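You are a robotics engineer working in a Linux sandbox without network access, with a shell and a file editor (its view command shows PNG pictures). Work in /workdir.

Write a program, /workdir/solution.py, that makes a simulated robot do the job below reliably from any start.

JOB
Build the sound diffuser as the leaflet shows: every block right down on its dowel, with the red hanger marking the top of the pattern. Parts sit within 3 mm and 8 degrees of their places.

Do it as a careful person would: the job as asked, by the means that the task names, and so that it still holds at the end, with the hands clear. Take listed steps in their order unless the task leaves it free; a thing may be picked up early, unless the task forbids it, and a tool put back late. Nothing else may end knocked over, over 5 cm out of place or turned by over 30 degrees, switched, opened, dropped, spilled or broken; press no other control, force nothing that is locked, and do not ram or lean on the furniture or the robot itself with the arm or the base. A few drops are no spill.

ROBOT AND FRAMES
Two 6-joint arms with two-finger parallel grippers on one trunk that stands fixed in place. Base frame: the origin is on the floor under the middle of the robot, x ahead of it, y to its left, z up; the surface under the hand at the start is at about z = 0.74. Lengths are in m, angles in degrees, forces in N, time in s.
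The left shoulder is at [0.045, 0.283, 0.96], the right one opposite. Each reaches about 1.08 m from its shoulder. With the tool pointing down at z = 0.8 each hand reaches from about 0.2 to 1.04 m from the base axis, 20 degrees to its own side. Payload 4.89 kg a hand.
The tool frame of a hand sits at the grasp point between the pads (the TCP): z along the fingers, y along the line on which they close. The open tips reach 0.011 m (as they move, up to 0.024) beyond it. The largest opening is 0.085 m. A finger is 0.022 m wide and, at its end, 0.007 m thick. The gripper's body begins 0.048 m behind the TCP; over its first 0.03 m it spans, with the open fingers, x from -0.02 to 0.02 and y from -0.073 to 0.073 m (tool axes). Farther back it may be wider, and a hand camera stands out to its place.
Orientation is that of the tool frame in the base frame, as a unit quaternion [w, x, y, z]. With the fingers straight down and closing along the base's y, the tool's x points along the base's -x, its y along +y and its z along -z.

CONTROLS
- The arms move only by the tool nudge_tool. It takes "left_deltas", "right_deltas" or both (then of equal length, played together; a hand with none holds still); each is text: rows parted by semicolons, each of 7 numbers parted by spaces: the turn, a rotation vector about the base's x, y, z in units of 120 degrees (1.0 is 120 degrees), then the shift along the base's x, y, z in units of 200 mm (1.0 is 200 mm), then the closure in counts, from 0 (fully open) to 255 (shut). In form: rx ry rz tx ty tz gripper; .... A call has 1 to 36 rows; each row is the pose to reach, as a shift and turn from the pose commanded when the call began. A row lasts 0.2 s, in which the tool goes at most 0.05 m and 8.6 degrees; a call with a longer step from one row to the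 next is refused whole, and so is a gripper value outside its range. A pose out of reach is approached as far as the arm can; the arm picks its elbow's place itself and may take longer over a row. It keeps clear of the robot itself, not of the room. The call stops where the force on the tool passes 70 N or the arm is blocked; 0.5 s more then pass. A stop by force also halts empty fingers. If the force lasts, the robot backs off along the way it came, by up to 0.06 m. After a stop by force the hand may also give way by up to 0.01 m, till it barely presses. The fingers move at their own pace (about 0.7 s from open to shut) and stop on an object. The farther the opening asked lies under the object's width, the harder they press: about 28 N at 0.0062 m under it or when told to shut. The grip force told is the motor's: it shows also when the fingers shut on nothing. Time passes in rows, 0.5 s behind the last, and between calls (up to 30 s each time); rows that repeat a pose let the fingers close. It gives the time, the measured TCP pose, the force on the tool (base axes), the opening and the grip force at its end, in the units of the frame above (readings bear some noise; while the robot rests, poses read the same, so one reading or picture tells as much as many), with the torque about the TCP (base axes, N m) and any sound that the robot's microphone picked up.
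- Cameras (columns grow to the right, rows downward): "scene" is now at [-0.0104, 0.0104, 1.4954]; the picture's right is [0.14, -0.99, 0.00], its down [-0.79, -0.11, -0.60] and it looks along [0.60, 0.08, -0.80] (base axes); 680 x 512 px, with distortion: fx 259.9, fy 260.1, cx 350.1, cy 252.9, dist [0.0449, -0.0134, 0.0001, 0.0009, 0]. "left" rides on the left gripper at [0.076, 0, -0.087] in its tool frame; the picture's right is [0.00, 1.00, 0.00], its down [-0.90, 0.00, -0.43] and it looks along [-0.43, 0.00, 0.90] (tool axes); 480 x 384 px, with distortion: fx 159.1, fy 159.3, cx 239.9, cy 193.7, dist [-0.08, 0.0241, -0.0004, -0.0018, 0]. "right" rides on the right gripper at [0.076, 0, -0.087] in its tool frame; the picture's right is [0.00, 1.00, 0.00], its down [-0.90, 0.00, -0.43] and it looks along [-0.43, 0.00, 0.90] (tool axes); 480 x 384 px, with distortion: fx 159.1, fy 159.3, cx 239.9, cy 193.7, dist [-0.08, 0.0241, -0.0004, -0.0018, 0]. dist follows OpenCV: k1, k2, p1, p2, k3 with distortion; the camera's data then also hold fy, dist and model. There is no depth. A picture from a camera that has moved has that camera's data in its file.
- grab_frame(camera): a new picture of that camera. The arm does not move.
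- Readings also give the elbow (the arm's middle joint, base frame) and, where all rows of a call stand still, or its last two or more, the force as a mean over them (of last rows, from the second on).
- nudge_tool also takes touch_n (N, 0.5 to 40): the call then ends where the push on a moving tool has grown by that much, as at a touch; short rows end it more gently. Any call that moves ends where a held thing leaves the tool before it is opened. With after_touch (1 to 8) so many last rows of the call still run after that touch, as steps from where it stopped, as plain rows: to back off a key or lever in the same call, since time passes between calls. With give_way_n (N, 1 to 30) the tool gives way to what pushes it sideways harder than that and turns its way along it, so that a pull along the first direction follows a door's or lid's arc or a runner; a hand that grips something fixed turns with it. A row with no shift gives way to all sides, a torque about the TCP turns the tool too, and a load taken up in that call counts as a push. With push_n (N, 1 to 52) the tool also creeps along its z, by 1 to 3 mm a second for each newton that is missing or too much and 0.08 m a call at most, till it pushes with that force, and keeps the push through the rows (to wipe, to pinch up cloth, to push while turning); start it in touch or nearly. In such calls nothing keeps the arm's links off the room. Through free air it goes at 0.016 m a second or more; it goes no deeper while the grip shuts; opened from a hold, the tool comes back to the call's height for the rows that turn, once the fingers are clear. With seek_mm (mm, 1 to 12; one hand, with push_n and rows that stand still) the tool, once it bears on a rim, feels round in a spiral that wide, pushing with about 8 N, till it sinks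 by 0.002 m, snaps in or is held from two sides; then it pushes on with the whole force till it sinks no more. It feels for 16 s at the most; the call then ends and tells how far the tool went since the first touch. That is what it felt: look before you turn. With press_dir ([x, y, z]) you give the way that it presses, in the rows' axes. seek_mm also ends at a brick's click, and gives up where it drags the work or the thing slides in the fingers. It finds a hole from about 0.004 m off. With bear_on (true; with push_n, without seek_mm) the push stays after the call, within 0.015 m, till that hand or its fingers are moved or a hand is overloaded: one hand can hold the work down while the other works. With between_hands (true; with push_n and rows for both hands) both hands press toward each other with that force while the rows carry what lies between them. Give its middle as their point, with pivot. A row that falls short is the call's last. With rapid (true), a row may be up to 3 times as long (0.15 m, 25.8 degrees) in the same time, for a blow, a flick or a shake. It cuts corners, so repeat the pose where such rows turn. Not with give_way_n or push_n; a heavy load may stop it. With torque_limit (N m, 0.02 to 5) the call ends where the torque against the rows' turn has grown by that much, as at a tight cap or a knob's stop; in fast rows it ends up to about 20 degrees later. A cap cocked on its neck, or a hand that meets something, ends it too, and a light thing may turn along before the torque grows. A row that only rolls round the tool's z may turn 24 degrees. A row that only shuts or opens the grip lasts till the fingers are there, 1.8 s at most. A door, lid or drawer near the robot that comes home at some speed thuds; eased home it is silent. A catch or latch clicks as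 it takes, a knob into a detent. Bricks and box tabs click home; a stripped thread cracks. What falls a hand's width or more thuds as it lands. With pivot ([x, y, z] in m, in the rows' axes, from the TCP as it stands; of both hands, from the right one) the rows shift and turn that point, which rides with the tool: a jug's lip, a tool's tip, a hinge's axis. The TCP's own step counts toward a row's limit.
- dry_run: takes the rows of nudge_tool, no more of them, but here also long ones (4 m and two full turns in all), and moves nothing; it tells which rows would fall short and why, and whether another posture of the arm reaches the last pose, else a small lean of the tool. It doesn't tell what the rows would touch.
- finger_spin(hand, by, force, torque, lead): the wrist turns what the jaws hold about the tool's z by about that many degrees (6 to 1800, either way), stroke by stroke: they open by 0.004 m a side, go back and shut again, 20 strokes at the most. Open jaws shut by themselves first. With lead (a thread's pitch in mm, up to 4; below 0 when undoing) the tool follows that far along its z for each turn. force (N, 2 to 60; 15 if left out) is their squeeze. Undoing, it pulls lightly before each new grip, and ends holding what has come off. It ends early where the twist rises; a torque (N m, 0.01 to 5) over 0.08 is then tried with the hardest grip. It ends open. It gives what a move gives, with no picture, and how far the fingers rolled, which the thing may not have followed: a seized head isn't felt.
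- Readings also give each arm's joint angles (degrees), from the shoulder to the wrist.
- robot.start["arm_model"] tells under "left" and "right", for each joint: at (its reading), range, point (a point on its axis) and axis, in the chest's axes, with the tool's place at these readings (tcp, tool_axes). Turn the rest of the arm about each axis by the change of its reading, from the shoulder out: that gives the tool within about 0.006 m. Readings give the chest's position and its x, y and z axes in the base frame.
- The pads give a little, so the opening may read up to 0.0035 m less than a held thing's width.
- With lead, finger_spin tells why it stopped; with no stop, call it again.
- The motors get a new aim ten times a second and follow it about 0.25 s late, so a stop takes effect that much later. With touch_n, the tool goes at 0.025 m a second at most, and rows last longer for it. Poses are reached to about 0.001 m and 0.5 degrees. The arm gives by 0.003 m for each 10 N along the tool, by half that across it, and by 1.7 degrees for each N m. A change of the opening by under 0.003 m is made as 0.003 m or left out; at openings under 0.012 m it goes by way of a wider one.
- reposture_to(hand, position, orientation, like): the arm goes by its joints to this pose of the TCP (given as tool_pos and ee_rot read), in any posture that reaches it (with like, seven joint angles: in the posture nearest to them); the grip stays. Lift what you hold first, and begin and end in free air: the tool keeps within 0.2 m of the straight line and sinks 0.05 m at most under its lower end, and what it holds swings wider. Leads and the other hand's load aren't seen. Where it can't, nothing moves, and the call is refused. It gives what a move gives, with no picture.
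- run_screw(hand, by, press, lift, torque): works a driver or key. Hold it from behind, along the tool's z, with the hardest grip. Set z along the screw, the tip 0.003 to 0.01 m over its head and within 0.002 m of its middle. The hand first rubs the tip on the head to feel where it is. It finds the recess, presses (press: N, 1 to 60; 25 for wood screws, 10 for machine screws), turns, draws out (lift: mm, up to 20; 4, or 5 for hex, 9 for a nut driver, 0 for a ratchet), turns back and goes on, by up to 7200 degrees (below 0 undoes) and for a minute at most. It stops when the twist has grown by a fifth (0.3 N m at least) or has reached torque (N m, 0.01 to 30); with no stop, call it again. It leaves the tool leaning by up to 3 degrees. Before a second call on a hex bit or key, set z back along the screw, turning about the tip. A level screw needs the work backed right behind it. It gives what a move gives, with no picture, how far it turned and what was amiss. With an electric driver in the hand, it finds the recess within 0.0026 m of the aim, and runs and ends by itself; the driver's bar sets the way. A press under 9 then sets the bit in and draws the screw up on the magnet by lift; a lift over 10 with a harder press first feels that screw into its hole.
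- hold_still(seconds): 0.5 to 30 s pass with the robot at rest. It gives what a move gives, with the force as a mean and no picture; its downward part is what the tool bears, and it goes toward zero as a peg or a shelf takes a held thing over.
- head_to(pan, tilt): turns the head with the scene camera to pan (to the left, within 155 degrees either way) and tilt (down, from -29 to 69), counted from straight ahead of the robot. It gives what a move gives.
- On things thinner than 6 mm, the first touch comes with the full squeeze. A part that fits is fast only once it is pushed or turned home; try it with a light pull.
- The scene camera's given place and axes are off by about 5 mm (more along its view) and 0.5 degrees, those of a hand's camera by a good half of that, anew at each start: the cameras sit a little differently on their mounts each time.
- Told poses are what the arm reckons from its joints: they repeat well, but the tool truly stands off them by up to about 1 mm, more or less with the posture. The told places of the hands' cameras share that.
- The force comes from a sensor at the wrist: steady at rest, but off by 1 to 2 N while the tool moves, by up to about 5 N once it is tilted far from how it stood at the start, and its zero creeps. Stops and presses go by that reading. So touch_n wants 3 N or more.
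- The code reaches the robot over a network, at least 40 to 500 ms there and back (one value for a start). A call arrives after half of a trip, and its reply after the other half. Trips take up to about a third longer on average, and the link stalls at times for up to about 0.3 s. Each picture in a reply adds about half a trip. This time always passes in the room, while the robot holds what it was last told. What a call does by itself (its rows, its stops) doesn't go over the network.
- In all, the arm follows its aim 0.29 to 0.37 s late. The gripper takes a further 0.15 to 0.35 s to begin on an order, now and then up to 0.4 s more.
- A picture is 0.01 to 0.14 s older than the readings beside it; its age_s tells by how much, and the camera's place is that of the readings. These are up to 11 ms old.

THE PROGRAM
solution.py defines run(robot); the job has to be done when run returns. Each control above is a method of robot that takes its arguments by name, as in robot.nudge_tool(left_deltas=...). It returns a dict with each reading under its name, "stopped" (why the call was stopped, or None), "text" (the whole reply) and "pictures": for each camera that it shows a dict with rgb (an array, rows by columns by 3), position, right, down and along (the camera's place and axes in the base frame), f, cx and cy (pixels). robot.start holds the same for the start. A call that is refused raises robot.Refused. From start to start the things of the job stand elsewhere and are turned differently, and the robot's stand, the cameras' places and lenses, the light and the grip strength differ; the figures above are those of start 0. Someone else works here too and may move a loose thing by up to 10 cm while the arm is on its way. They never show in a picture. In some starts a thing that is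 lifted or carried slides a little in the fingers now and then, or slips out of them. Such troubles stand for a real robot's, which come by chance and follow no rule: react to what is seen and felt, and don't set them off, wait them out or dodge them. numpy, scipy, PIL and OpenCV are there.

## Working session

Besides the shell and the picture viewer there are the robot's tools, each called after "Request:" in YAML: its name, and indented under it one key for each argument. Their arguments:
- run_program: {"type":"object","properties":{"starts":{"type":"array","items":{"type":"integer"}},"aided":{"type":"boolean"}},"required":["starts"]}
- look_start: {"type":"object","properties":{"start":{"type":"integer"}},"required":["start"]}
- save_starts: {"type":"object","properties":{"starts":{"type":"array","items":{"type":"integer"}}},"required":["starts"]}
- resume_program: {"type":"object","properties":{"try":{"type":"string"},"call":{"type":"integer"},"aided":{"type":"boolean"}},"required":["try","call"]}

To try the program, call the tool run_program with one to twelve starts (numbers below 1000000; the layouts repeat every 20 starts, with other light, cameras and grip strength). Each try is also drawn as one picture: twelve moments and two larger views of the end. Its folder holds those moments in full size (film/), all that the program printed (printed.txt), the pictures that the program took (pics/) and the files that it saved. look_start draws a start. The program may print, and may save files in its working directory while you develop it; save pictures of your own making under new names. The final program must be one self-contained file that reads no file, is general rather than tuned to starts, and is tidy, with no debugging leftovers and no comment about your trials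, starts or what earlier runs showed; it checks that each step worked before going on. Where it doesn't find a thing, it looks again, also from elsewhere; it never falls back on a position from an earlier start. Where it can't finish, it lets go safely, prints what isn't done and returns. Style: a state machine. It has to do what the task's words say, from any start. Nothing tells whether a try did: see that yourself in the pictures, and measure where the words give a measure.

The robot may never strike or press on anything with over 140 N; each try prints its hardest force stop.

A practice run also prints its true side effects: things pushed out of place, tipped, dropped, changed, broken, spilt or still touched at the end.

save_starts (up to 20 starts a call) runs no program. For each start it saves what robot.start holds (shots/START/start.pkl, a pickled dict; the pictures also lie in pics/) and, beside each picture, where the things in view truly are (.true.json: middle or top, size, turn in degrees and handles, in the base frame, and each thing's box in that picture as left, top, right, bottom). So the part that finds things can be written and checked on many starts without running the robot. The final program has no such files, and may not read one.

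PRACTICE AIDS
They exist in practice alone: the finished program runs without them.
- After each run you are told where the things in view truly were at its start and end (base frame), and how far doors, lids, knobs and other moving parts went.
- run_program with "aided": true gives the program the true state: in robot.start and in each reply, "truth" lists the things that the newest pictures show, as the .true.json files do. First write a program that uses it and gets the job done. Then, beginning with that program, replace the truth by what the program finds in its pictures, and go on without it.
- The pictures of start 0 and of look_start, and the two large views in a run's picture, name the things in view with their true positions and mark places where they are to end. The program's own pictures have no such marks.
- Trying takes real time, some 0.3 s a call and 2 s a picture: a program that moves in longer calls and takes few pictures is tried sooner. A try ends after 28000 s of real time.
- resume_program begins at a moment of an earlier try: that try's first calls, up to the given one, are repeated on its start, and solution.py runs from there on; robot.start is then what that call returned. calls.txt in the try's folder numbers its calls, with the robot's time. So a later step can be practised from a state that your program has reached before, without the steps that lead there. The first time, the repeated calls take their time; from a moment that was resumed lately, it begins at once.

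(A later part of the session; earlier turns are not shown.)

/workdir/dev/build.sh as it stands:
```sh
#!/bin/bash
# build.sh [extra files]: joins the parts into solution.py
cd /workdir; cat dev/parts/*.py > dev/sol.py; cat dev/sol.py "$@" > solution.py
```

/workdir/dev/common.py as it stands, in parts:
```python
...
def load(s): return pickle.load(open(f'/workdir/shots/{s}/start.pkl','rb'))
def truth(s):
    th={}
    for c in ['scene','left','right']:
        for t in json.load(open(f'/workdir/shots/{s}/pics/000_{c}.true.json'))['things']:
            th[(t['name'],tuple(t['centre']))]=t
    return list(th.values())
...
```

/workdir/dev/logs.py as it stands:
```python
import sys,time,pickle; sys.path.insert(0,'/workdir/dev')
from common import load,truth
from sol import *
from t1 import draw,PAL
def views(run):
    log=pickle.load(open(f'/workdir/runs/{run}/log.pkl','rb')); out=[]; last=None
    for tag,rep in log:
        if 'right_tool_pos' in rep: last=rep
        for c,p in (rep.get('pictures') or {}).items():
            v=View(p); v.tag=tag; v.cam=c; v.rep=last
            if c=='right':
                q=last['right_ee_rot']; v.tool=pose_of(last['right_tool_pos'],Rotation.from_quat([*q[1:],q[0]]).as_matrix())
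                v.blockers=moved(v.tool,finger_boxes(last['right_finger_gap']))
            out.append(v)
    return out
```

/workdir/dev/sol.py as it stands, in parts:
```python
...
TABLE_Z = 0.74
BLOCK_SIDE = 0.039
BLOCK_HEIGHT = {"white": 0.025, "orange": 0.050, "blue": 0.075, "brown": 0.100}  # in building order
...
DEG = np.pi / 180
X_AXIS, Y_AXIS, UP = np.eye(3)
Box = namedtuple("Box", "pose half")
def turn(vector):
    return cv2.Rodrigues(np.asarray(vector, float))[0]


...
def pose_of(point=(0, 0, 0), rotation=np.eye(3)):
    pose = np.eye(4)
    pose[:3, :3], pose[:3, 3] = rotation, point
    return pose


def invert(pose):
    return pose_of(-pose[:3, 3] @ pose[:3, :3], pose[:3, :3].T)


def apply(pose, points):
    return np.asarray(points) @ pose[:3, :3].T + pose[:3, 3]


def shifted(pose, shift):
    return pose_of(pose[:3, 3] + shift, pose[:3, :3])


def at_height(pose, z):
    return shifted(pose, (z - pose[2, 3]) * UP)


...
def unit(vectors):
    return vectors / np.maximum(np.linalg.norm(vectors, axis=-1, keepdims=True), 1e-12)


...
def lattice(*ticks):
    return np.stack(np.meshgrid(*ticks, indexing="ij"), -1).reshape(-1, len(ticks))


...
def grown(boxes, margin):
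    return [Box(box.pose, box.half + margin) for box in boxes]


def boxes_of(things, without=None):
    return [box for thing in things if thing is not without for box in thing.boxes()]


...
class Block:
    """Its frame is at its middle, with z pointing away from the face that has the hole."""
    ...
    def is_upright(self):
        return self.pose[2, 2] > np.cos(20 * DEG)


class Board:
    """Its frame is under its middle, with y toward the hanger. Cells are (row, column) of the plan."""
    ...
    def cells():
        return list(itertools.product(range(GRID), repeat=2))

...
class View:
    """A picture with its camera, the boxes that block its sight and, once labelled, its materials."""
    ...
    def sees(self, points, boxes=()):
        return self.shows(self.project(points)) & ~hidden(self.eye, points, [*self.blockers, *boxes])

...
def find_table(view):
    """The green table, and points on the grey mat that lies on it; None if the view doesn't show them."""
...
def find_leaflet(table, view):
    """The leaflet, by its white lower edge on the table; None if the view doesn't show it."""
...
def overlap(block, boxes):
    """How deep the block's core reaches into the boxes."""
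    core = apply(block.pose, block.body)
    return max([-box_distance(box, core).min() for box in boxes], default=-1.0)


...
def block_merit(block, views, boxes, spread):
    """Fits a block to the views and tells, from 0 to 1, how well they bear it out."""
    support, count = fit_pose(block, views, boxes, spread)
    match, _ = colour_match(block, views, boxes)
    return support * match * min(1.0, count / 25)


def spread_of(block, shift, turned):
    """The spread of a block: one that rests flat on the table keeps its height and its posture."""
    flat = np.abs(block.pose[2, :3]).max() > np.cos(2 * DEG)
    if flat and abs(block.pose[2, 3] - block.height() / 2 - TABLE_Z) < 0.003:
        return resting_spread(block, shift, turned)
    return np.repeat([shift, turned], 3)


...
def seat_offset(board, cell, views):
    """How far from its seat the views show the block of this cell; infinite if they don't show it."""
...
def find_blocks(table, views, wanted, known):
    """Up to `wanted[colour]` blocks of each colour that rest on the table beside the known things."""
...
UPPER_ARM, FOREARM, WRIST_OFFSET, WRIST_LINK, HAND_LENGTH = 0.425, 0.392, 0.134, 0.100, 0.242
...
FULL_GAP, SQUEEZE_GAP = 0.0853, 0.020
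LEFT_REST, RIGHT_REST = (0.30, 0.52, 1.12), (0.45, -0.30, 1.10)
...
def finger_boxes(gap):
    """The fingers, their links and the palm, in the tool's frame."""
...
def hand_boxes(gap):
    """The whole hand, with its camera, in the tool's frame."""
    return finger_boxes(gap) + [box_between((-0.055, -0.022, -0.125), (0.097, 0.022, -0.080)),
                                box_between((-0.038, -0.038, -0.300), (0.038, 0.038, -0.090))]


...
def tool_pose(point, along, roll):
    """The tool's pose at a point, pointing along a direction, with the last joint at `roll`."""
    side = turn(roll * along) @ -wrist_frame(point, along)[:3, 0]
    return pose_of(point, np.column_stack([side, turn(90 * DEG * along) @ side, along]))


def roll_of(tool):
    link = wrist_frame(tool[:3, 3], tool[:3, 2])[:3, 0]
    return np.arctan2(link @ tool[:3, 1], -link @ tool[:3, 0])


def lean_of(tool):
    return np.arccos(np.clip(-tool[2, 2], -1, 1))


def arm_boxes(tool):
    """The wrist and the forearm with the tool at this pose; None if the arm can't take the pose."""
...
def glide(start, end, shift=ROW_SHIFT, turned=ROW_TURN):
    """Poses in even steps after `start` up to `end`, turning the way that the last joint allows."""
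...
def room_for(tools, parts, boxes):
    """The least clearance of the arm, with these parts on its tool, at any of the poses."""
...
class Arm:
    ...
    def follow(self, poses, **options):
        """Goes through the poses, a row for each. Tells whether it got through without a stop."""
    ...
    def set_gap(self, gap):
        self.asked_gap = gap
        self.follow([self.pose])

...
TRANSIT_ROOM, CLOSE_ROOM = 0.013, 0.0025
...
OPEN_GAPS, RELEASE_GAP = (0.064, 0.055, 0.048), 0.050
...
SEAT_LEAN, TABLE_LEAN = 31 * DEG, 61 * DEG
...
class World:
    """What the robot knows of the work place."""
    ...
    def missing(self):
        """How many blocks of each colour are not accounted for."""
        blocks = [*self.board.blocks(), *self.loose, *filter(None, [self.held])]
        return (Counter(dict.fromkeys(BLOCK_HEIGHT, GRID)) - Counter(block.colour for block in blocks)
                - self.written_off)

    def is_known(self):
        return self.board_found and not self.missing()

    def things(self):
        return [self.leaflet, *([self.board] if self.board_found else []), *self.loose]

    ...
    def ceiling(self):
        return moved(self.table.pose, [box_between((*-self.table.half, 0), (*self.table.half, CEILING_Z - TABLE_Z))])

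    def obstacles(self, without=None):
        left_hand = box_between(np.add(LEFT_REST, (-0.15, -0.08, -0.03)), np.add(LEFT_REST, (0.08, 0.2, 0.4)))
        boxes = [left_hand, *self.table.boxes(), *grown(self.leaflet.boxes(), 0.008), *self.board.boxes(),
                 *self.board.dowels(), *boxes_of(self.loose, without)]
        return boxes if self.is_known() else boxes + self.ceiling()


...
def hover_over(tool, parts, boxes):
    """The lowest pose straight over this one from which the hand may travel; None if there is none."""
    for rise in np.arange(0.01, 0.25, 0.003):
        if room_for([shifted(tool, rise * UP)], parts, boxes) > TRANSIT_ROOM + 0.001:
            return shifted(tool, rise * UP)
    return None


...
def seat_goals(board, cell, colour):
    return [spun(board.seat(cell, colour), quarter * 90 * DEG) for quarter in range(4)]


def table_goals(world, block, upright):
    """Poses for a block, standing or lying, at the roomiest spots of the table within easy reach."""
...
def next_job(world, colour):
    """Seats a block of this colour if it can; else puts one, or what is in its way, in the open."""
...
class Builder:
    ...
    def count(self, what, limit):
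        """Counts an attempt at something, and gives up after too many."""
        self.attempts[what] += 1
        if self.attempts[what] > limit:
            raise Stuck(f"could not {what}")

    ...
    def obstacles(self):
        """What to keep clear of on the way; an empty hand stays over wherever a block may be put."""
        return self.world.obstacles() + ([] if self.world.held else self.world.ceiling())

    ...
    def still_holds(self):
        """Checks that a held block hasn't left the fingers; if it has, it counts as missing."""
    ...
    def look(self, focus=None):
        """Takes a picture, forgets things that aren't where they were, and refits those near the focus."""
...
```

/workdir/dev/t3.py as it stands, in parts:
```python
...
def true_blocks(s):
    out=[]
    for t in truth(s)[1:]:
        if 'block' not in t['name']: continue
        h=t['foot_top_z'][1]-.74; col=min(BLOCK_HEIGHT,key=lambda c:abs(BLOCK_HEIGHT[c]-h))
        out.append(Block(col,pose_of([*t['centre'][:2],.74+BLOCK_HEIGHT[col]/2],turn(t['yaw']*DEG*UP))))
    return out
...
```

View /workdir/pics/a.png

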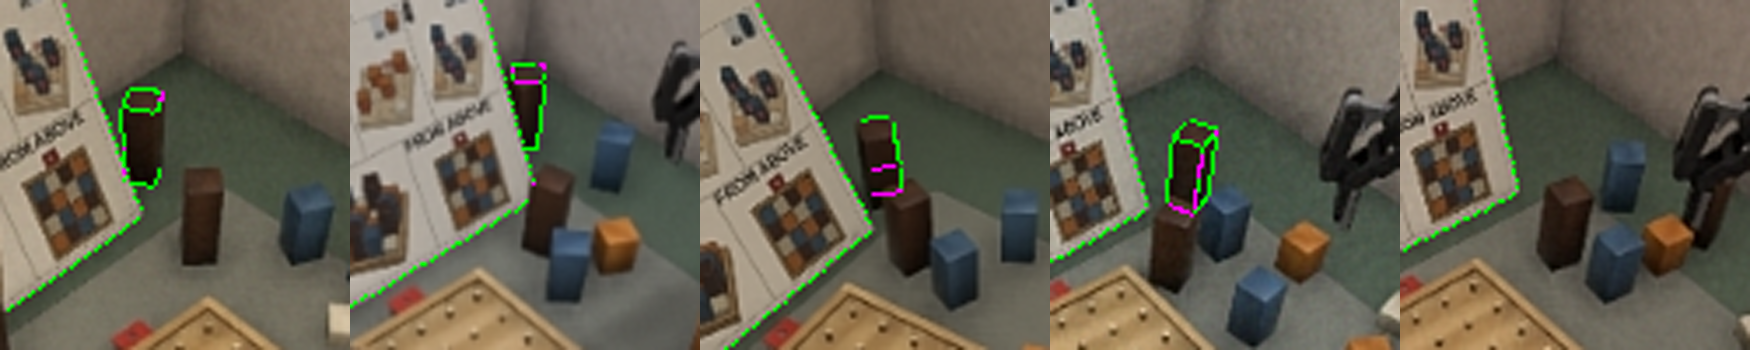

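```bash
cd /workdir; cat > dev/ed.py <<'EOF'
def sub(part,*pairs):
    import glob
    p=glob.glob(f'/workdir/dev/parts/{part}*.py')[0]; s=open(p).read()
    for a,b in zip(pairs[::2],pairs[1::2]):
        if isinstance(a,tuple):
            i=s.index(a[0]); j=s.index(a[1],i+1); s=s[:i]+b+s[j:]
        else:
            assert s.count(a)==1,(s.count(a),a); s=s.replace(a,b)
    open(p,'w').write(s)
EOF
cd dev; python3 - <<'EOF'
from ed import sub
sub('3',
('def between_pads(','def seat_offset('),'''def between_pads(grip):
    """The nearest pose in the tool's frame at which a block lies flat between the pads."""
    across = grip[:3, np.abs(grip[1, :2]).argmax()]
    across = across * np.sign(across[1])
    change = unit(np.cross(across, Y_AXIS)) * np.arccos(min(across[1], 1.0))
    return pose_of(grip[:3, 3] * (1, 0, 1), turn(change) @ grip[:3, :3])


''',
('def is_framed(','def find_blocks('),'''def is_framed(block, views):
    """Whether the views show all of the block with room around it; a lying one takes two views."""
    corners = apply(block.pose, lattice(*[(-1, 1)] * 3) * (block.half + 0.008))
    return sum(view.sees(corners).all() for view in views) >= (1 if block.is_upright() else 2)


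''',
'''        if overlap(block, boxes) < 0.003 and is_framed(block, views):''','''        if overlap(block, boxes) < 0.003:''',
'''        found.append(best)
        boxes += best.boxes()
''','''        if is_framed(best, views):
            found.append(best)
        boxes += best.boxes()
''')
sub('4',
'0.0853, 0.020','0.0853, 0.015',
'UPPER_ARM + FOREARM - 0.012','UPPER_ARM + FOREARM - 0.007',
'''        return self.asked_gap == SQUEEZE_GAP and abs(self.gap - BLOCK_SIDE) < 0.004
''','''        return self.asked_gap == SQUEEZE_GAP and self.gap > SQUEEZE_GAP + 0.005

    def holds_flat(self):
        return abs(self.gap - BLOCK_SIDE) < 0.002
''',
'''    def seek(self''','''    def press(self, depth):
        """Creeps straight down by up to this depth, until it pushes firmly."""
        self.follow([shifted(self.pose, -way * UP) for way in np.arange(0.002, depth, 0.002)], touch_n=15)

    def seek(self''')
sub('5',
'grown(self.leaflet.boxes(), 0.008)','grown(self.leaflet.boxes(), 0.004)',
('def route(','def hover_over('),'''def raised(tool, z):
    """The pose straight over this one at the height z, or as near to it as the arm reaches."""
    for height in np.arange(z, tool[2, 3], -0.01):
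        if arm_boxes(at_height(tool, height)):
            return at_height(tool, height)
    return tool


def route(start, goal, parts, boxes):
    """The corners of the lowest clear way: up, across and down; None if there is none."""
    if room_for([goal], parts, boxes) < TRANSIT_ROOM:
        return None
    inward = (start[:3, 3] + goal[:3, 3] + RIGHT_REST) / 3 * (1, 1, 0) + TABLE_Z * UP
    detours = [[], [tool_pose(inward, -UP, (roll_of(start) + roll_of(goal)) / 2)]]
    detours += [[shifted(pose, 0.12 * turn(bearing * DEG * UP)[:, 0])]
                for bearing in (180, 225, 135) for pose in (start, goal)]
    for detour in detours:
        for z in np.arange(min(start[2, 3], goal[2, 3]), 1.12, 0.02 if detour else 0.01):
            corners = [raised(pose, z) for pose in (start, *detour, goal)] + [goal]
            if room_for(corners, parts, boxes) >= TRANSIT_ROOM and all(
                    room_for(glide(a, b, 0.015), parts, boxes) >= TRANSIT_ROOM for a, b in zip(corners, corners[1:])):
                return corners
    return None


''',
'''def grips(colour):
    """The ways to hold a block by two opposite sides, each as the block's pose in the tool's frame."""''',
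'''def grips(colour, skewed):
    """The ways to hold a block, each as its pose in the tool's frame: by two sides, or two corners."""''',
'''    for quarter, tilt in itertools.product(range(4), np.arange(-180, 180, 7.5) * DEG):
        rotation = turn(quarter * 90 * DEG * UP) @''','''    yaws = [yaw * DEG for yaw in range(0, 360, 15) if bool(yaw % 90) == skewed]
    for yaw, tilt in itertools.product(yaws, np.arange(-180, 180, 7.5) * DEG):
        rotation = turn(yaw * UP) @''',
'CEILING_Z + 0.05 - tool[2, 3] + block.height() / 2)','CEILING_Z + 0.05 - tool[2, 3])',
('def placement(','    tools = [tool'),'''def placement(world, block, grip, goals, lean_limit, near):
    """The best pose of the tool that puts a block, held like this, at one of the goals; or None."""
    width = 2 * np.abs(grip[1, :3]) @ block.half
    boxes, parts = world.obstacles(without=block), hand_boxes(width) + finger_boxes(width + RELEASE_ROOM)
''',
'OPEN_GAPS, RELEASE_GAP = (0.064, 0.055, 0.048), 0.050','OPEN_GAPS, RELEASE_ROOM = (0.064, 0.055, 0.048), 0.011',
'def best_job(world, blocks, cell, goals_for, lean_limit):','def best_job(world, blocks, cell, goals_for, lean_limit, skewed=False):',
'grips(block.colour):','grips(block.colour, skewed):',
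'''    for group, goals_for in ((blocks, stand), (blocks, lay), (hindrances, stand)):
        job = job or best_job(world, group, None, goals_for, TABLE_LEAN)
''','''    for group, goals_for, skewed in ((blocks, stand, False), (blocks, lay, False),
                                     (hindrances, stand, False), (blocks, stand, True)):
        job = job or best_job(world, group, None, goals_for, TABLE_LEAN, skewed)
''')
sub('6',
'return hand_boxes(BLOCK_SIDE) + [Box','return hand_boxes(self.arm.gap) + [Box',
'''            across = np.abs(self.grip[1, :3]) > 0.7
            spread = np.r_[np.where(across, 0.0003, shift), np.where(across, turned, 0.15 * DEG)]
''','''            across = np.abs(self.grip[1, :3]) > 0.99
            spread = np.r_[np.where(across, 0.0003, shift), np.where(across | ~across.any(), turned, 0.15 * DEG)]
''',
'''        self.grip = between_pads(invert(self.arm.pose) @ block.pose)
        return support > 0.4
''','''        self.note_grip(block)
        return support > 0.4

    def note_grip(self, block):
        grip = invert(self.arm.pose) @ block.pose
        self.grip = between_pads(grip) if self.arm.holds_flat() else grip
        block.pose = self.arm.pose @ self.grip
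''',
'''        self.look(focus=block.pose)
        if (not self.world.is_known()''','''        view = self.look(focus=block.pose)
        boxes = boxes_of(self.world.things(), block)
        if block in self.world.loose and block_merit(copy(block), [view], boxes, spread_of(block, 0.001, DEG)) < 0.35:
            self.world.loose.remove(block)
        if (not self.world.is_known()''',
'''            boxes = boxes_of(world.things(), block)
            if block_merit(block, [view], boxes, spread_of(block, 0.002, 2 * DEG)) > 0.25:
                world.loose.remove(block)
                world.held, self.grip = block, between_pads(invert(arm.pose) @ block.pose)
''','''            boxes = boxes_of(world.things(), block)
            self.note_grip(block)
            if block_merit(block, [view], boxes, spread_of(block, 0.002, (1 if arm.holds_flat() else 8) * DEG)) > 0.25:
                world.loose.remove(block)
                world.held = block
                self.note_grip(block)
''',
'''        tool = cell and placement(world, block, self.grip, seat_goals(world.board, cell, block.colour), SEAT_LEAN, self.arm.pose)
''','''        goals = seat_goals(world.board, cell, block.colour) if cell and self.arm.holds_flat() else []
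        tool = placement(world, block, self.grip, goals, SEAT_LEAN, self.arm.pose)
''',
'''        if self.still_holds() and arm.pose[2, 3] > tool[2, 3] + 0.003:
            arm.seek(3)
''','''        if self.still_holds() and 0.002 < arm.pose[2, 3] - tool[2, 3] < ledges[1] + 0.003:
            arm.press(arm.pose[2, 3] - tool[2, 3] + 0.008)
        if self.still_holds() and arm.pose[2, 3] > tool[2, 3] + 0.003:
            arm.seek(3)
''',
'self.arm.set_gap(RELEASE_GAP)','self.arm.set_gap(self.arm.gap + RELEASE_ROOM)')
EOF
./build.sh dev/rec.py
cat > t6.py <<'EOF'
from t3 import *
FIX={8:(1.03,-0.035,4),9:(0.955,-0.045,30)}
for s in map(int,sys.argv[1:] or range(20)):
    v=View(load(s)['pictures']['scene']); w=World(); w.table,w.mat=find_table(v); w.leaflet=find_leaflet(w.table,v)
    th=truth(s)[0]; w.board=Board(pose_of([*(np.array(th['centre'])-turn(th['yaw']*DEG*UP)@[0,.014,0])[:2],.74],turn(th['yaw']*DEG*UP))); w.board_found=True
    w.loose=true_blocks(s)
    ex=find_blocks(w.table,[v],w.missing(),w.things()) if s not in FIX else [Block('brown',pose_of([*FIX[s][:2],.79],turn(FIX[s][2]*DEG*UP)))]; w.loose+=ex; w.written_off=w.missing()
    P='blue white brown orange brown orange white blue white blue orange brown orange brown blue white'.split(); w.plan=dict(zip(Board.cells(),P))
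    out=[]; t0=time.time(); cur=tool_pose(np.array(RIGHT_REST),-UP,0)
    for it in range(30):
        col=next((c for c in BLOCK_HEIGHT if any(b.colour==c for b in w.loose)),None)
        if not col: break
        j=next_job(w,col)
        if not j: out.append('STUCK '+col+str([b.pose[:2,3].round(3) for b in w.loose if b.colour==col])); break
        t=j.block.pose@invert(j.grip); h=hover_over(t,hand_boxes(j.gap),w.obstacles()+w.ceiling()); r=h is not None and route(cur,h,hand_boxes(j.gap),w.obstacles()+w.ceiling())
        w.loose.remove(j.block); w.held=j.block; parts=hand_boxes(.039)+[Box(j.grip,j.block.half)]
        p=placement(w,j.block,j.grip,seat_goals(w.board,j.cell,col) if j.cell else table_goals(w,j.block,True),TABLE_LEAN,t)
        h2=hover_over(p,parts,w.obstacles()); r2=h2 is not None and route(t,h2,parts,w.obstacles()); w.held=None; cur=p
        if j.cell: w.board.filled[j.cell]=col
        else: j.block.pose=p@j.grip; w.loose.append(j.block)
        out.append(j.block.colour[:2]+('' if j.cell else '>T')+('%d'%round(lean_of(t)/DEG) if lean_of(t)>.05 else '')+('' if j.gap==.064 else 'g%d'%(j.gap*1e3))+('' if r else '!R1')+('' if r2 else '!R2')+('v' if r and len(r)>3 else '')+('V' if r2 and len(r2)>3 else '')+('' if abs(j.grip[1,:3]).max()>.99 else 'skew%.0f'%(np.arccos(abs(j.grip[1,:3]).max())/DEG)))
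    print(s,len(ex),dict(w.written_off),'%.1fs'%(time.time()-t0),' '.join(out))
EOF
python3 t6.py 0 3 4 5 6 8 9 11 19
```

```text
0 1 {} 1.7s wh wh wh wh or or or or bl bl blg55 bl8 br br br br15
3 1 {} 1.7s wh wh wh wh or or or or bl bl bl bl br br br8 br30
4 1 {} 2.0s wh wh wh wh or or or15g55 br>T or bl bl bl bl br br br br23
5 1 {} 1.5s wh wh wh whg55 or or or or bl bl bl bl br br br br23
6 1 {} 1.5s wh wh wh wh or or or or bl bl bl bl br br br br>T38 br
8 1 {} 1.6s wh wh wh wh or or or or bl bl bl8 bl15 br br br STUCK brown[array([ 1.03 , -0.035])]
9 1 {} 1.5s wh wh wh wh or or or or8 bl bl bl bl br br br br23
11 1 {} 1.5s wh wh wh wh or or or or bl bl bl bl br br br br7
19 0 {'brown': 1} 1.4s wh wh wh whg55 or or or or15 bl bl bl bl br br br
```

Request:
run_program:
  starts: [2,4,6,8,9,10,13,14]
  aided: true

```text
start 2: the program ran to its end; ended at 550 s after 236 calls; force stops 0; side effects: none; picture: runs/009_start2/film.png
truly, at the start (base frame, m): diffuser board middle [0.692, -0.001, 0.756], turned -45.0 degrees; diffuser block middle [0.511, -0.022, 0.752], turned -50.0 degrees; diffuser block middle [0.764, -0.314, 0.752], turned -177.0 degrees; diffuser block middle [0.572, -0.201, 0.752], turned 137.0 degrees; diffuser block middle [0.358, -0.006, 0.752], turned 34.0 degrees; diffuser block middle [0.662, -0.243, 0.765], turned -149.0 degrees; diffuser block middle [0.408, 0.053, 0.765], turned -96.0 degrees; diffuser block middle [0.814, -0.261, 0.765], turned 55.0 degrees; diffuser block middle [0.514, 0.073, 0.765], turned -158.0 degrees; diffuser block middle [0.495, -0.117, 0.777], turned 120.0 degrees; diffuser block middle [0.79, -0.141, 0.777], turned -47.0 degrees; diffuser block middle [0.837, -0.179, 0.777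], turned -43.0 degrees; diffuser block middle [0.588, 0.262, 0.777], turned -170.0 degrees; diffuser block middle [0.582, 0.118, 0.79], turned -148.0 degrees; diffuser block middle [0.62, 0.174, 0.79], turned 20.0 degrees; diffuser block middle [0.851, -0.032, 0.79], turned 98.0 degrees
truly, at the end (base frame, m): diffuser board middle [0.689, 0.0, 0.756], turned -44.0 degrees; diffuser block middle [0.707, -0.009, 0.772], turned -44.0 degrees; diffuser block middle [0.681, -0.095, 0.772], turned -134.0 degrees; diffuser block middle [0.622, 0.017, 0.772], turned 137.0 degrees; diffuser block middle [0.706, 0.047, 0.772], turned 46.0 degrees; diffuser block middle [0.679, 0.018, 0.785], turned -134.0 degrees; diffuser block middle [0.68, -0.039, 0.785], turned -134.0 degrees; diffuser block middle [0.594, -0.013, 0.785], turned 46.0 degrees; diffuser block middle [0.764, -0.008, 0.785], turned -134.0 degrees; diffuser block middle [0.677, 0.075, 0.797], turned 136.0 degrees; diffuser block middle [0.651, -0.011, 0.797], turned -44.0 degrees; diffuser block middle [0.736, -0.038, 0.797], turned -44.0 degrees; diffuser block middle [0.652, -0.067, 0.797], turned 136.0 degrees; diffuser block middle [0.735, 0.02, 0.81], turned -133.0 degrees; diffuser block middle [0.709, -0.066, 0.81], turned 46.0 degrees; diffuser block middle [0.65, 0.046, 0.81], turned 137.0 degrees
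The brown block has slipped out of the fingers.
Done: all blocks are on their dowels. real 581s calls 237

start 4: the program ran to its end; ended at 447 s after 215 calls; force stops 0; side effects: none; picture: runs/009_start4/film.png
truly, at the start (base frame, m): diffuser board middle [0.647, 0.014, 0.756], turned -47.0 degrees; diffuser block middle [0.49, -0.055, 0.752], turned 170.0 degrees; diffuser block middle [0.713, -0.253, 0.752], turned -41.0 degrees; diffuser block middle [0.596, -0.18, 0.752], turned -20.0 degrees; diffuser block middle [0.35, 0.012, 0.752], turned 29.0 degrees; diffuser block middle [0.606, -0.273, 0.765], turned 155.0 degrees; diffuser block middle [0.389, 0.108, 0.765], turned -75.0 degrees; diffuser block middle [0.758, -0.324, 0.765], turned -83.0 degrees; diffuser block middle [0.429, 0.159, 0.765], turned -54.0 degrees; diffuser block middle [0.437, 0.054, 0.777], turned -72.0 degrees; diffuser block middle [0.739, -0.142, 0.777], turned -27.0 degrees; diffuser block middle [0.861, -0.205, 0.777], turned -170.0 degrees; diffuser block middle [0.471, 0.205, 0.777], turned 57.0 degrees; diffuser block middle [0.476, 0.106, 0.79], turned -49.0 degrees; diffuser block middle [0.572, 0.15, 0.79], turned -137.0 degrees; diffuser block middle [0.807, -0.04, 0.79], turned 85.0 degrees
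truly, at the end (base frame, m): diffuser board middle [0.648, 0.013, 0.756], turned -47.0 degrees; diffuser block middle [0.582, 0.034, 0.772], turned 133.0 degrees; diffuser block middle [0.634, -0.081, 0.772], turned -47.0 degrees; diffuser block middle [0.665, 0.002, 0.772], turned -47.0 degrees; diffuser block middle [0.668, 0.059, 0.772], turned 43.0 degrees; diffuser block middle [0.638, 0.032, 0.785], turned -137.0 degrees; diffuser block middle [0.636, -0.024, 0.785], turned -137.0 degrees; diffuser block middle [0.722, 0.001, 0.785], turned -47.0 degrees; diffuser block middle [0.552, 0.008, 0.785], turned -47.0 degrees; diffuser block middle [0.609, 0.005, 0.797], turned -47.0 degrees; diffuser block middle [0.607, -0.052, 0.797], turned -47.0 degrees; diffuser block middle [0.64, 0.089, 0.797], turned -137.0 degrees; diffuser block middle [0.692, -0.027, 0.797], turned 43.0 degrees; diffuser block middle [0.695, 0.03, 0.81], turned -47.0 degrees; diffuser block middle [0.611, 0.062, 0.81], turned -137.0 degrees; diffuser block middle [0.663, -0.054, 0.81], turned 133.0 degrees
Done: all blocks are on their dowels. real 451s calls 216

start 6: the program ran to its end; ended at 440 s after 205 calls; force stops 0; side effects: none; picture: runs/009_start6/film.png
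truly, at the start (base frame, m): diffuser board middle [0.601, -0.069, 0.756], turned -48.0 degrees; diffuser block middle [0.39, 0.011, 0.752], turned -46.0 degrees; diffuser block middle [0.694, -0.397, 0.752], turned 109.0 degrees; diffuser block middle [0.689, -0.227, 0.752], turned 83.0 degrees; diffuser block middle [0.306, 0.043, 0.752], turned 117.0 degrees; diffuser block middle [0.641, -0.304, 0.765], turned -33.0 degrees; diffuser block middle [0.372, 0.117, 0.765], turned -32.0 degrees; diffuser block middle [0.74, -0.331, 0.765], turned -99.0 degrees; diffuser block middle [0.424, 0.179, 0.765], turned -80.0 degrees; diffuser block middle [0.451, -0.015, 0.777], turned -41.0 degrees; diffuser block middle [0.816, -0.193, 0.777], turned -162.0 degrees; diffuser block middle [0.772, -0.266, 0.777], turned 139.0 degrees; diffuser block middle [0.541, 0.164, 0.777], turned 33.0 degrees; diffuser block middle [0.484, 0.087, 0.79], turned -111.0 degrees; diffuser block middle [0.637, 0.143, 0.79], turned -41.0 degrees; diffuser block middle [0.812, -0.079, 0.79], turned -177.0 degrees
truly, at the end (base frame, m): diffuser board middle [0.6, -0.068, 0.756], turned -48.0 degrees; diffuser block middle [0.535, -0.046, 0.772], turned -48.0 degrees; diffuser block middle [0.618, -0.079, 0.772], turned 132.0 degrees; diffuser block middle [0.586, -0.162, 0.772], turned 132.0 degrees; diffuser block middle [0.621, -0.023, 0.772], turned 133.0 degrees; diffuser block middle [0.592, -0.05, 0.785], turned -48.0 degrees; diffuser block middle [0.675, -0.082, 0.785], turned -48.0 degrees; diffuser block middle [0.505, -0.073, 0.785], turned -48.0 degrees; diffuser block middle [0.588, -0.105, 0.785], turned -138.0 degrees; diffuser block middle [0.562, -0.076, 0.797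], turned -47.0 degrees; diffuser block middle [0.645, -0.109, 0.797], turned -138.0 degrees; diffuser block middle [0.559, -0.132, 0.797], turned 132.0 degrees; diffuser block middle [0.595, 0.007, 0.797], turned 42.0 degrees; diffuser block middle [0.615, -0.135, 0.81], turned -138.0 degrees; diffuser block middle [0.565, -0.019, 0.81], turned -48.0 degrees; diffuser block middle [0.648, -0.052, 0.81], turned -138.0 degrees
Done: all blocks are on their dowels. real 508s calls 206

start 8: the program ran to its end; ended at 442 s after 208 calls; force stops 0; side effects: none; picture: runs/009_start8/film.png
truly, at the start (base frame, m): diffuser board middle [0.644, 0.017, 0.756], turned -45.0 degrees; diffuser block middle [0.477, -0.063, 0.752], turned 6.0 degrees; diffuser block middle [0.727, -0.305, 0.752], turned -51.0 degrees; diffuser block middle [0.557, -0.115, 0.752], turned 111.0 degrees; diffuser block middle [0.368, 0.06, 0.752], turned 98.0 degrees; diffuser block middle [0.686, -0.247, 0.765], turned 163.0 degrees; diffuser block middle [0.396, 0.155, 0.765], turned 160.0 degrees; diffuser block middle [0.815, -0.146, 0.765], turned -71.0 degrees; diffuser block middle [0.52, 0.265, 0.765], turned 115.0 degrees; diffuser block middle [0.476, 0.087, 0.777], turned -151.0 degrees; diffuser block middle [0.763, -0.09, 0.777], turned 179.0 degrees; diffuser block middle [0.964, -0.148, 0.777], turned -15.0 degrees; diffuser block middle [0.6, 0.317, 0.777], turned 77.0 degrees; diffuser block middle [0.541, 0.125, 0.79], turned -72.0 degrees; diffuser block middle [0.602, 0.188, 0.79], turned -56.0 degrees; diffuser block middle [0.837, -0.067, 0.79], turned 64.0 degrees
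truly, at the end (base frame, m): diffuser board middle [0.644, 0.017, 0.756], turned -45.0 degrees; diffuser block middle [0.662, 0.007, 0.772], turned 44.0 degrees; diffuser block middle [0.633, -0.078, 0.772], turned -45.0 degrees; diffuser block middle [0.663, 0.063, 0.772], turned 134.0 degrees; diffuser block middle [0.578, 0.035, 0.772], turned 45.0 degrees; diffuser block middle [0.634, 0.035, 0.785], turned -136.0 degrees; diffuser block middle [0.719, 0.006, 0.785], turned 135.0 degrees; diffuser block middle [0.549, 0.008, 0.785], turned -45.0 degrees; diffuser block middle [0.634, -0.021, 0.785], turned 134.0 degrees; diffuser block middle [0.634, 0.092, 0.797], turned -135.0 degrees; diffuser block middle [0.69, -0.022, 0.797], turned -136.0 degrees; diffuser block middle [0.606, 0.007, 0.797], turned 44.0 degrees; diffuser block middle [0.605, -0.049, 0.797], turned 44.0 degrees; diffuser block middle [0.606, 0.064, 0.81], turned -45.0 degrees; diffuser block middle [0.691, 0.035, 0.81], turned -46.0 degrees; diffuser block middle [0.662, -0.05, 0.81], turned 44.0 degrees
Stopped: could not get a grip on a brown block.
Not done: no block on the dowels [(3, 1)]. real 473s calls 209

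start 9: the program ran to its end; ended at 535 s after 230 calls; force stops 0; side effects: none; picture: runs/009_start9/film.png
truly, at the start (base frame, m): diffuser board middle [0.63, 0.009, 0.756], turned -42.0 degrees; diffuser block middle [0.359, -0.058, 0.752], turned 122.0 degrees; diffuser block middle [0.665, -0.361, 0.752], turned 154.0 degrees; diffuser block middle [0.627, -0.285, 0.752], turned -93.0 degrees; diffuser block middle [0.322, 0.036, 0.752], turned -36.0 degrees; diffuser block middle [0.584, -0.174, 0.765], turned -24.0 degrees; diffuser block middle [0.411, -0.015, 0.765], turned 52.0 degrees; diffuser block middle [0.733, -0.309, 0.765], turned 91.0 degrees; diffuser block middle [0.433, 0.163, 0.765], turned -55.0 degrees; diffuser block middle [0.503, -0.153, 0.777], turned 109.0 degrees; diffuser block middle [0.739, -0.112, 0.777], turned -67.0 degrees; diffuser block middle [0.797, -0.195, 0.777], turned -15.0 degrees; diffuser block middle [0.359, 0.143, 0.777], turned -16.0 degrees; diffuser block middle [0.5, 0.109, 0.79], turned -134.0 degrees; diffuser block middle [0.555, 0.148, 0.79], turned -124.0 degrees; diffuser block middle [0.8, -0.07, 0.79], turned -64.0 degrees
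truly, at the end (base frame, m): diffuser board middle [0.63, 0.009, 0.756], turned -42.0 degrees; diffuser block middle [0.646, 0.057, 0.772], turned 138.0 degrees; diffuser block middle [0.626, -0.086, 0.772], turned 138.0 degrees; diffuser block middle [0.649, 0.0, 0.772], turned -42.0 degrees; diffuser block middle [0.563, 0.024, 0.772], turned -42.0 degrees; diffuser block middle [0.623, -0.03, 0.785], turned -42.0 degrees; diffuser block middle [0.62, 0.027, 0.785], turned 48.0 degrees; diffuser block middle [0.706, 0.003, 0.785], turned 138.0 degrees; diffuser block middle [0.536, -0.006, 0.785], turned -42.0 degrees; diffuser block middle [0.617, 0.083, 0.797], turned 138.0 degrees; diffuser block middle [0.679, -0.026, 0.797], turned -42.0 degrees; diffuser block middle [0.593, -0.003, 0.797], turned 48.0 degrees; diffuser block middle [0.596, -0.059, 0.797], turned -42.0 degrees; diffuser block middle [0.676, 0.03, 0.81], turned -132.0 degrees; diffuser block middle [0.653, -0.056, 0.81], turned -132.0 degrees; diffuser block middle [0.59, 0.054, 0.81], turned -42.0 degrees
The orange block has slipped out of the fingers.
The brown block has slipped out of the fingers.
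Done: all blocks are on their dowels. real 520s calls 231

start 10: the program ran to its end; ended at 556 s after 254 calls; force stops 0; side effects: none; picture: runs/009_start10/film.png
truly, at the start (base frame, m): diffuser board middle [0.627, 0.027, 0.756], turned -43.0 degrees; diffuser block middle [0.37, -0.038, 0.752], turned -83.0 degrees; diffuser block middle [0.689, -0.303, 0.752], turned -157.0 degrees; diffuser block middle [0.602, -0.19, 0.752], turned 123.0 degrees; diffuser block middle [0.322, 0.034, 0.752], turned -12.0 degrees; diffuser block middle [0.566, -0.269, 0.765], turned 52.0 degrees; diffuser block middle [0.348, 0.107, 0.765], turned -42.0 degrees; diffuser block middle [0.752, -0.16, 0.765], turned 66.0 degrees; diffuser block middle [0.424, 0.161, 0.765], turned -41.0 degrees; diffuser block middle [0.521, -0.114, 0.777], turned 98.0 degrees; diffuser block middle [0.707, -0.086, 0.777], turned 46.0 degrees; diffuser block middle [0.78, -0.29, 0.777], turned -52.0 degrees; diffuser block middle [0.462, 0.209, 0.777], turned -53.0 degrees; diffuser block middle [0.433, 0.042, 0.79], turned -77.0 degrees; diffuser block middle [0.491, 0.107, 0.79], turned -23.0 degrees; diffuser block middle [0.785, -0.061, 0.79], turned -59.0 degrees
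truly, at the end (base frame, m): diffuser board middle [0.627, 0.027, 0.756], turned -43.0 degrees; diffuser block middle [0.561, 0.043, 0.772], turned -133.0 degrees; diffuser block middle [0.646, 0.018, 0.772], turned -133.0 degrees; diffuser block middle [0.644, 0.074, 0.772], turned 137.0 degrees; diffuser block middle [0.621, -0.068, 0.772], turned -43.0 degrees; diffuser block middle [0.617, 0.045, 0.785], turned 47.0 degrees; diffuser block middle [0.703, 0.02, 0.785], turned -43.0 degrees; diffuser block middle [0.619, -0.011, 0.785], turned 47.0 degrees; diffuser block middle [0.533, 0.014, 0.785], turned -43.0 degrees; diffuser block middle [0.615, 0.102, 0.797], turned 137.0 degrees; diffuser block middle [0.592, -0.041, 0.797], turned 47.0 degrees; diffuser block middle [0.59, 0.016, 0.797], turned -43.0 degrees; diffuser block middle [0.676, -0.009, 0.797], turned -43.0 degrees; diffuser block middle [0.648, -0.039, 0.81], turned -133.0 degrees; diffuser block middle [0.562, -0.013, 0.81], turned -43.0 degrees; diffuser block middle [0.674, 0.047, 0.81], turned -43.0 degrees
The white block has slipped out of the fingers.
The orange block has slipped out of the fingers.
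The blue block has slipped out of the fingers.
Done: all blocks are on their dowels. real 533s calls 255

start 13: the program ran to its end; ended at 454 s after 202 calls; force stops 0; side effects: none; picture: runs/009_start13/film.png
truly, at the start (base frame, m): diffuser board middle [0.63, 0.064, 0.756], turned -44.0 degrees; diffuser block middle [0.445, -0.006, 0.752], turned -167.0 degrees; diffuser block middle [0.696, -0.255, 0.752], turned 20.0 degrees; diffuser block middle [0.531, -0.072, 0.752], turned -75.0 degrees; diffuser block middle [0.36, 0.073, 0.752], turned -17.0 degrees; diffuser block middle [0.589, -0.146, 0.765], turned -69.0 degrees; diffuser block middle [0.365, 0.203, 0.765], turned 148.0 degrees; diffuser block middle [0.805, -0.15, 0.765], turned 38.0 degrees; diffuser block middle [0.453, 0.273, 0.765], turned 157.0 degrees; diffuser block middle [0.446, 0.106, 0.777], turned -68.0 degrees; diffuser block middle [0.753, -0.093, 0.777], turned 39.0 degrees; diffuser block middle [0.902, -0.097, 0.777], turned 96.0 degrees; diffuser block middle [0.547, 0.293, 0.777], turned 24.0 degrees; diffuser block middle [0.551, 0.191, 0.79], turned 116.0 degrees; diffuser block middle [0.601, 0.243, 0.79], turned -137.0 degrees; diffuser block middle [0.793, -0.033, 0.79], turned -147.0 degrees
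truly, at the end (base frame, m): diffuser board middle [0.63, 0.064, 0.756], turned -43.0 degrees; diffuser block middle [0.649, 0.055, 0.772], turned -133.0 degrees; diffuser block middle [0.647, 0.112, 0.772], turned 47.0 degrees; diffuser block middle [0.623, -0.031, 0.772], turned -43.0 degrees; diffuser block middle [0.563, 0.081, 0.772], turned -44.0 degrees; diffuser block middle [0.62, 0.083, 0.785], turned -43.0 degrees; diffuser block middle [0.705, 0.057, 0.785], turned 137.0 degrees; diffuser block middle [0.536, 0.052, 0.785], turned 46.0 degrees; diffuser block middle [0.621, 0.026, 0.785], turned 136.0 degrees; diffuser block middle [0.619, 0.139, 0.797], turned -44.0 degrees; diffuser block middle [0.678, 0.028, 0.797], turned 47.0 degrees; diffuser block middle [0.594, -0.003, 0.797], turned 136.0 degrees; diffuser block middle [0.592, 0.054, 0.797], turned 47.0 degrees; diffuser block middle [0.65, -0.001, 0.81], turned 136.0 degrees; diffuser block middle [0.676, 0.084, 0.81], turned -134.0 degrees; diffuser block middle [0.591, 0.11, 0.81], turned -133.0 degrees
Done: all blocks are on their dowels. real 463s calls 203

start 14: the program ran to its end; ended at 431 s after 199 calls; force stops 0; side effects: none; picture: runs/009_start14/film.png
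truly, at the start (base frame, m): diffuser board middle [0.607, -0.057, 0.756], turned -48.0 degrees; diffuser block middle [0.397, -0.06, 0.752], turned 54.0 degrees; diffuser block middle [0.783, -0.398, 0.752], turned -161.0 degrees; diffuser block middle [0.659, -0.27, 0.752], turned -130.0 degrees; diffuser block middle [0.363, 0.019, 0.752], turned -90.0 degrees; diffuser block middle [0.577, -0.252, 0.765], turned -53.0 degrees; diffuser block middle [0.393, 0.088, 0.765], turned 145.0 degrees; diffuser block middle [0.675, -0.189, 0.765], turned -46.0 degrees; diffuser block middle [0.507, 0.179, 0.765], turned -55.0 degrees; diffuser block middle [0.443, -0.007, 0.777], turned -178.0 degrees; diffuser block middle [0.75, -0.14, 0.777], turned 166.0 degrees; diffuser block middle [0.818, -0.325, 0.777], turned -67.0 degrees; diffuser block middle [0.585, 0.264, 0.777], turned -37.0 degrees; diffuser block middle [0.481, 0.074, 0.79], turned 45.0 degrees; diffuser block middle [0.553, 0.113, 0.79], turned -158.0 degrees; diffuser block middle [0.793, -0.075, 0.79], turned -83.0 degrees
truly, at the end (base frame, m): diffuser board middle [0.607, -0.057, 0.756], turned -48.0 degrees; diffuser block middle [0.628, -0.011, 0.772], turned 42.0 degrees; diffuser block middle [0.625, -0.068, 0.772], turned -138.0 degrees; diffuser block middle [0.592, -0.151, 0.772], turned -138.0 degrees; diffuser block middle [0.542, -0.035, 0.772], turned -138.0 degrees; diffuser block middle [0.681, -0.071, 0.785], turned -48.0 degrees; diffuser block middle [0.595, -0.095, 0.785], turned 132.0 degrees; diffuser block middle [0.598, -0.038, 0.785], turned -48.0 degrees; diffuser block middle [0.512, -0.062, 0.785], turned -48.0 degrees; diffuser block middle [0.568, -0.065, 0.797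], turned 132.0 degrees; diffuser block middle [0.565, -0.121, 0.797], turned 132.0 degrees; diffuser block middle [0.651, -0.098, 0.797], turned -48.0 degrees; diffuser block middle [0.601, 0.018, 0.797], turned -48.0 degrees; diffuser block middle [0.654, -0.041, 0.81], turned 42.0 degrees; diffuser block middle [0.622, -0.124, 0.81], turned -138.0 degrees; diffuser block middle [0.572, -0.008, 0.81], turned -48.0 degrees
Done: all blocks are on their dowels. real 468s calls 200
```

```bash
cd /workdir; cat > dev/odd.py <<'EOF'
import sys,pickle,glob,re,numpy as np
NORMAL={('FIND_SCENE','CALIBRATE'),('CALIBRATE','SURVEY'),('SURVEY','READ_LEAFLET'),('READ_LEAFLET','CHOOSE'),('CHOOSE','APPROACH'),('APPROACH','GRASP'),('GRASP','CARRY'),('CARRY','INSERT'),('INSERT','RELEASE'),('RELEASE','CHOOSE'),('CHOOSE','INSPECT'),('INSPECT','FINISH'),('FINISH','DONE'),('SET_DOWN','RELEASE')}
for run in sorted(glob.glob(f'/workdir/runs/{sys.argv[1]}*'),key=lambda r:int(r.split('start')[1])):
    log=pickle.load(open(run+'/log.pkl','rb')); n=-1; pend=[]; ins=[]; lines=[]
    for e in log:
        if e[0]=='call':
            n+=1; _,name,kw,r=e
            if name=='grab_frame': pend.append('P')
            elif name=='nudge_tool':
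                t='S' if 'seek_mm' in kw else 'T' if 'touch_n' in kw else 'm'
                st=r['stopped']
                pend.append(t+('' if not st else '!' if 'as much as was asked' in st or 'it sank' in st else '!['+st.split(': ')[1][:18]+'@%s]'%np.round(r['right_tool_pos'],2).tolist()))
            else: pend.append(name)
        else:
            _,s,nx,d=e; p=''.join(pend)
            if s=='INSERT': ins.append({'T!':'.','T!T!':'p'}.get(p,'('+p+')'))
            if (s,nx) not in NORMAL or '[' in p or (s=='SURVEY' and p.count('P')>3) or d['cpu']>4: lines.append('%d %s>%s %s %s cpu%.0f'%(n,s,nx,(d['held'] or '')[:2],p,d['cpu']))
            pend=[]
    offs=[float(x) for x in re.findall(r': (\S+) mm from',open(run+'/out.txt').read())]
    print(run.split('/')[-1],''.join(ins),'max off',offs and max(offs),len(offs)); 
    if lines: print('    '+' | '.join(lines))
EOF
python3 dev/odd.py 009
```

```text
009_start2 (T!T!Sm).p.(T!T!S!)(T!T)pp(T!S!)....(T!T)..p max off 3.1 16
    28 INSERT>CARRY wh T!T!Sm cpu0 | 30 CARRY>CARRY wh mP cpu0 | 55 CARRY>CARRY wh mP cpu0 | 207 CARRY>CARRY  m![the held thing lef@[0.91, -0.12, 0.95]]m cpu0 | 207 CARRY>SURVEY   cpu0 | 211 SURVEY>CHOOSE  mPmP cpu1 | 216 CARRY>SET_DOWN br  cpu0
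009_start4 .p..p..(T!T)p....... max off 2.5 16
    20 SURVEY>READ_LEAFLET  mPmPmPmmP cpu3 | 106 CARRY>SET_DOWN br  cpu0
009_start6 ..(T!T!S!)p..p(T!T!S!).p.(T!S).pp. max off 2.3 16
009_start8 .p...........p. max off 2.6 15
    20 SURVEY>READ_LEAFLET  mPmPmPmmP cpu3 | 189 CHOOSE>SURVEY   cpu0 | 191 SURVEY>CHOOSE  mP cpu0 | 191 CHOOSE>SURVEY   cpu0 | 197 SURVEY>CHOOSE  mPmPmP cpu1 | 197 CHOOSE>SURVEY   cpu0 | 206 SURVEY>CHOOSE  mPmmPmPmP cpu2
009_start9 .....p...pp..pp. max off 3.0 16
    22 SURVEY>READ_LEAFLET  mPmPmPmPmmP cpu3 | 102 CHOOSE>SURVEY   cpu0 | 104 SURVEY>CHOOSE  mP cpu0 | 112 CARRY>CARRY  m![the held thing lef@[0.47, 0.11, 0.91]]m cpu0 | 112 CARRY>SURVEY   cpu0 | 115 SURVEY>CHOOSE  mmP cpu0 | 191 CARRY>CARRY  m![the held thing lef@[0.75, -0.04, 0.98]]m cpu0 | 191 CARRY>SURVEY   cpu0 | 193 SURVEY>CHOOSE  mP cpu0
009_start10 pppp.p(T!T!S!)(T!T)........ max off 2.7 16
    19 SURVEY>READ_LEAFLET  mPmPmPmP cpu3 | 40 CARRY>CARRY  m![the held thing lef@[0.67, -0.12, 0.86]]m cpu0 | 40 CARRY>SURVEY   cpu0 | 42 SURVEY>CHOOSE  mP cpu0 | 94 GRASP>SURVEY  Tmm cpu0 | 98 SURVEY>CHOOSE  mPmP cpu1 | 105 CARRY>CARRY  m![the held thing lef@[0.57, -0.27, 0.85]]m cpu0 | 105 CARRY>SURVEY   cpu0 | 107 SURVEY>CHOOSE  mP cpu0 | 137 CARRY>SET_DOWN bl  cpu0 | 162 CARRY>CARRY  m![the held thing lef@[0.52, -0.11, 0.89]]m cpu0 | 162 CARRY>SURVEY   cpu0 | 164 SURVEY>CHOOSE  mP cpu0
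009_start13 .(T!T!S!).......p.(T!T)(T!T)p.. max off 2.0 16
009_start14 pp.......p...... max off 2.7 16
```

```bash
cd /workdir; cat > dev/tm.py <<'EOF'
# things that changed their true place without being the held block
import sys,pickle,glob,numpy as np
for run in sorted(glob.glob(f'/workdir/runs/{sys.argv[1]}*'),key=lambda r:int(r.split('start')[1])):
    log=pickle.load(open(run+'/log.pkl','rb')); n=-1; known=[]; tool=None; out=[]; state=''; board=None
    for e in log:
        if e[0]!='call': state=e[2]; continue
        n+=1; _,name,kw,r=e
        if 'right_tool_pos' in r: tool=np.array(r['right_tool_pos']); gap=r['right_finger_gap']
        if not r['pictures']: continue
        for t in r.get('truth',[]):
            c=np.array(t['centre'])
            if 'board' in t['name']:
                if board is not None and np.linalg.norm(c-board)>.004: out.append('%d board moved %s'%(n,((c-board)*1e3).round()))
                board=c; continue
            if any(np.linalg.norm(c-k)<.004 for k in known): continue
            known.append(c)
            held=np.linalg.norm((c-tool)[:2])<.045 and gap<.045
            seated=board is not None and np.linalg.norm((c-board)[:2])<.1 and t['tilt']<2 and abs(t['foot_top_z'][0]-.76)<.002
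            if n>3 and not held and not seated: out.append('%d %s %s h%d tilt%s z%s'%(n,state,c[:2],max(t['size'],key=lambda x:abs(x-.039))*1e3,t['tilt'],t['foot_top_z']))
    print(run.split('/')[-1]); print('   '+'\n   '.join(out))
EOF
python3 dev/tm.py 009; python3 dev/tm.py 008
```

```text
009_start2
   30 board moved [-4.  0.  0.]
009_start4
   112 RELEASE [ 0.728 -0.275] h100 tilt0 z[0.74, 0.84]
009_start6
   
009_start8
   
009_start9
   
009_start10
   42 SURVEY [ 0.673 -0.18 ] h25 tilt0 z[0.74, 0.765]
   96 SURVEY [ 0.832 -0.136] h50 tilt0 z[0.74, 0.79]
   107 SURVEY [ 0.576 -0.272] h50 tilt0 z[0.74, 0.79]
   143 RELEASE [0.514 0.207] h75 tilt0 z[0.74, 0.815]
009_start13
   
009_start14
   
008_start12
   30 board moved [-4. -3.  0.]
   42 board moved [-4.  0.  0.]
   108 SURVEY [0.44 0.14] h50 tilt0 z[0.74, 0.79]
   122 board moved [-4. -1.  0.]
   156 board moved [ 1. -4.  0.]
```

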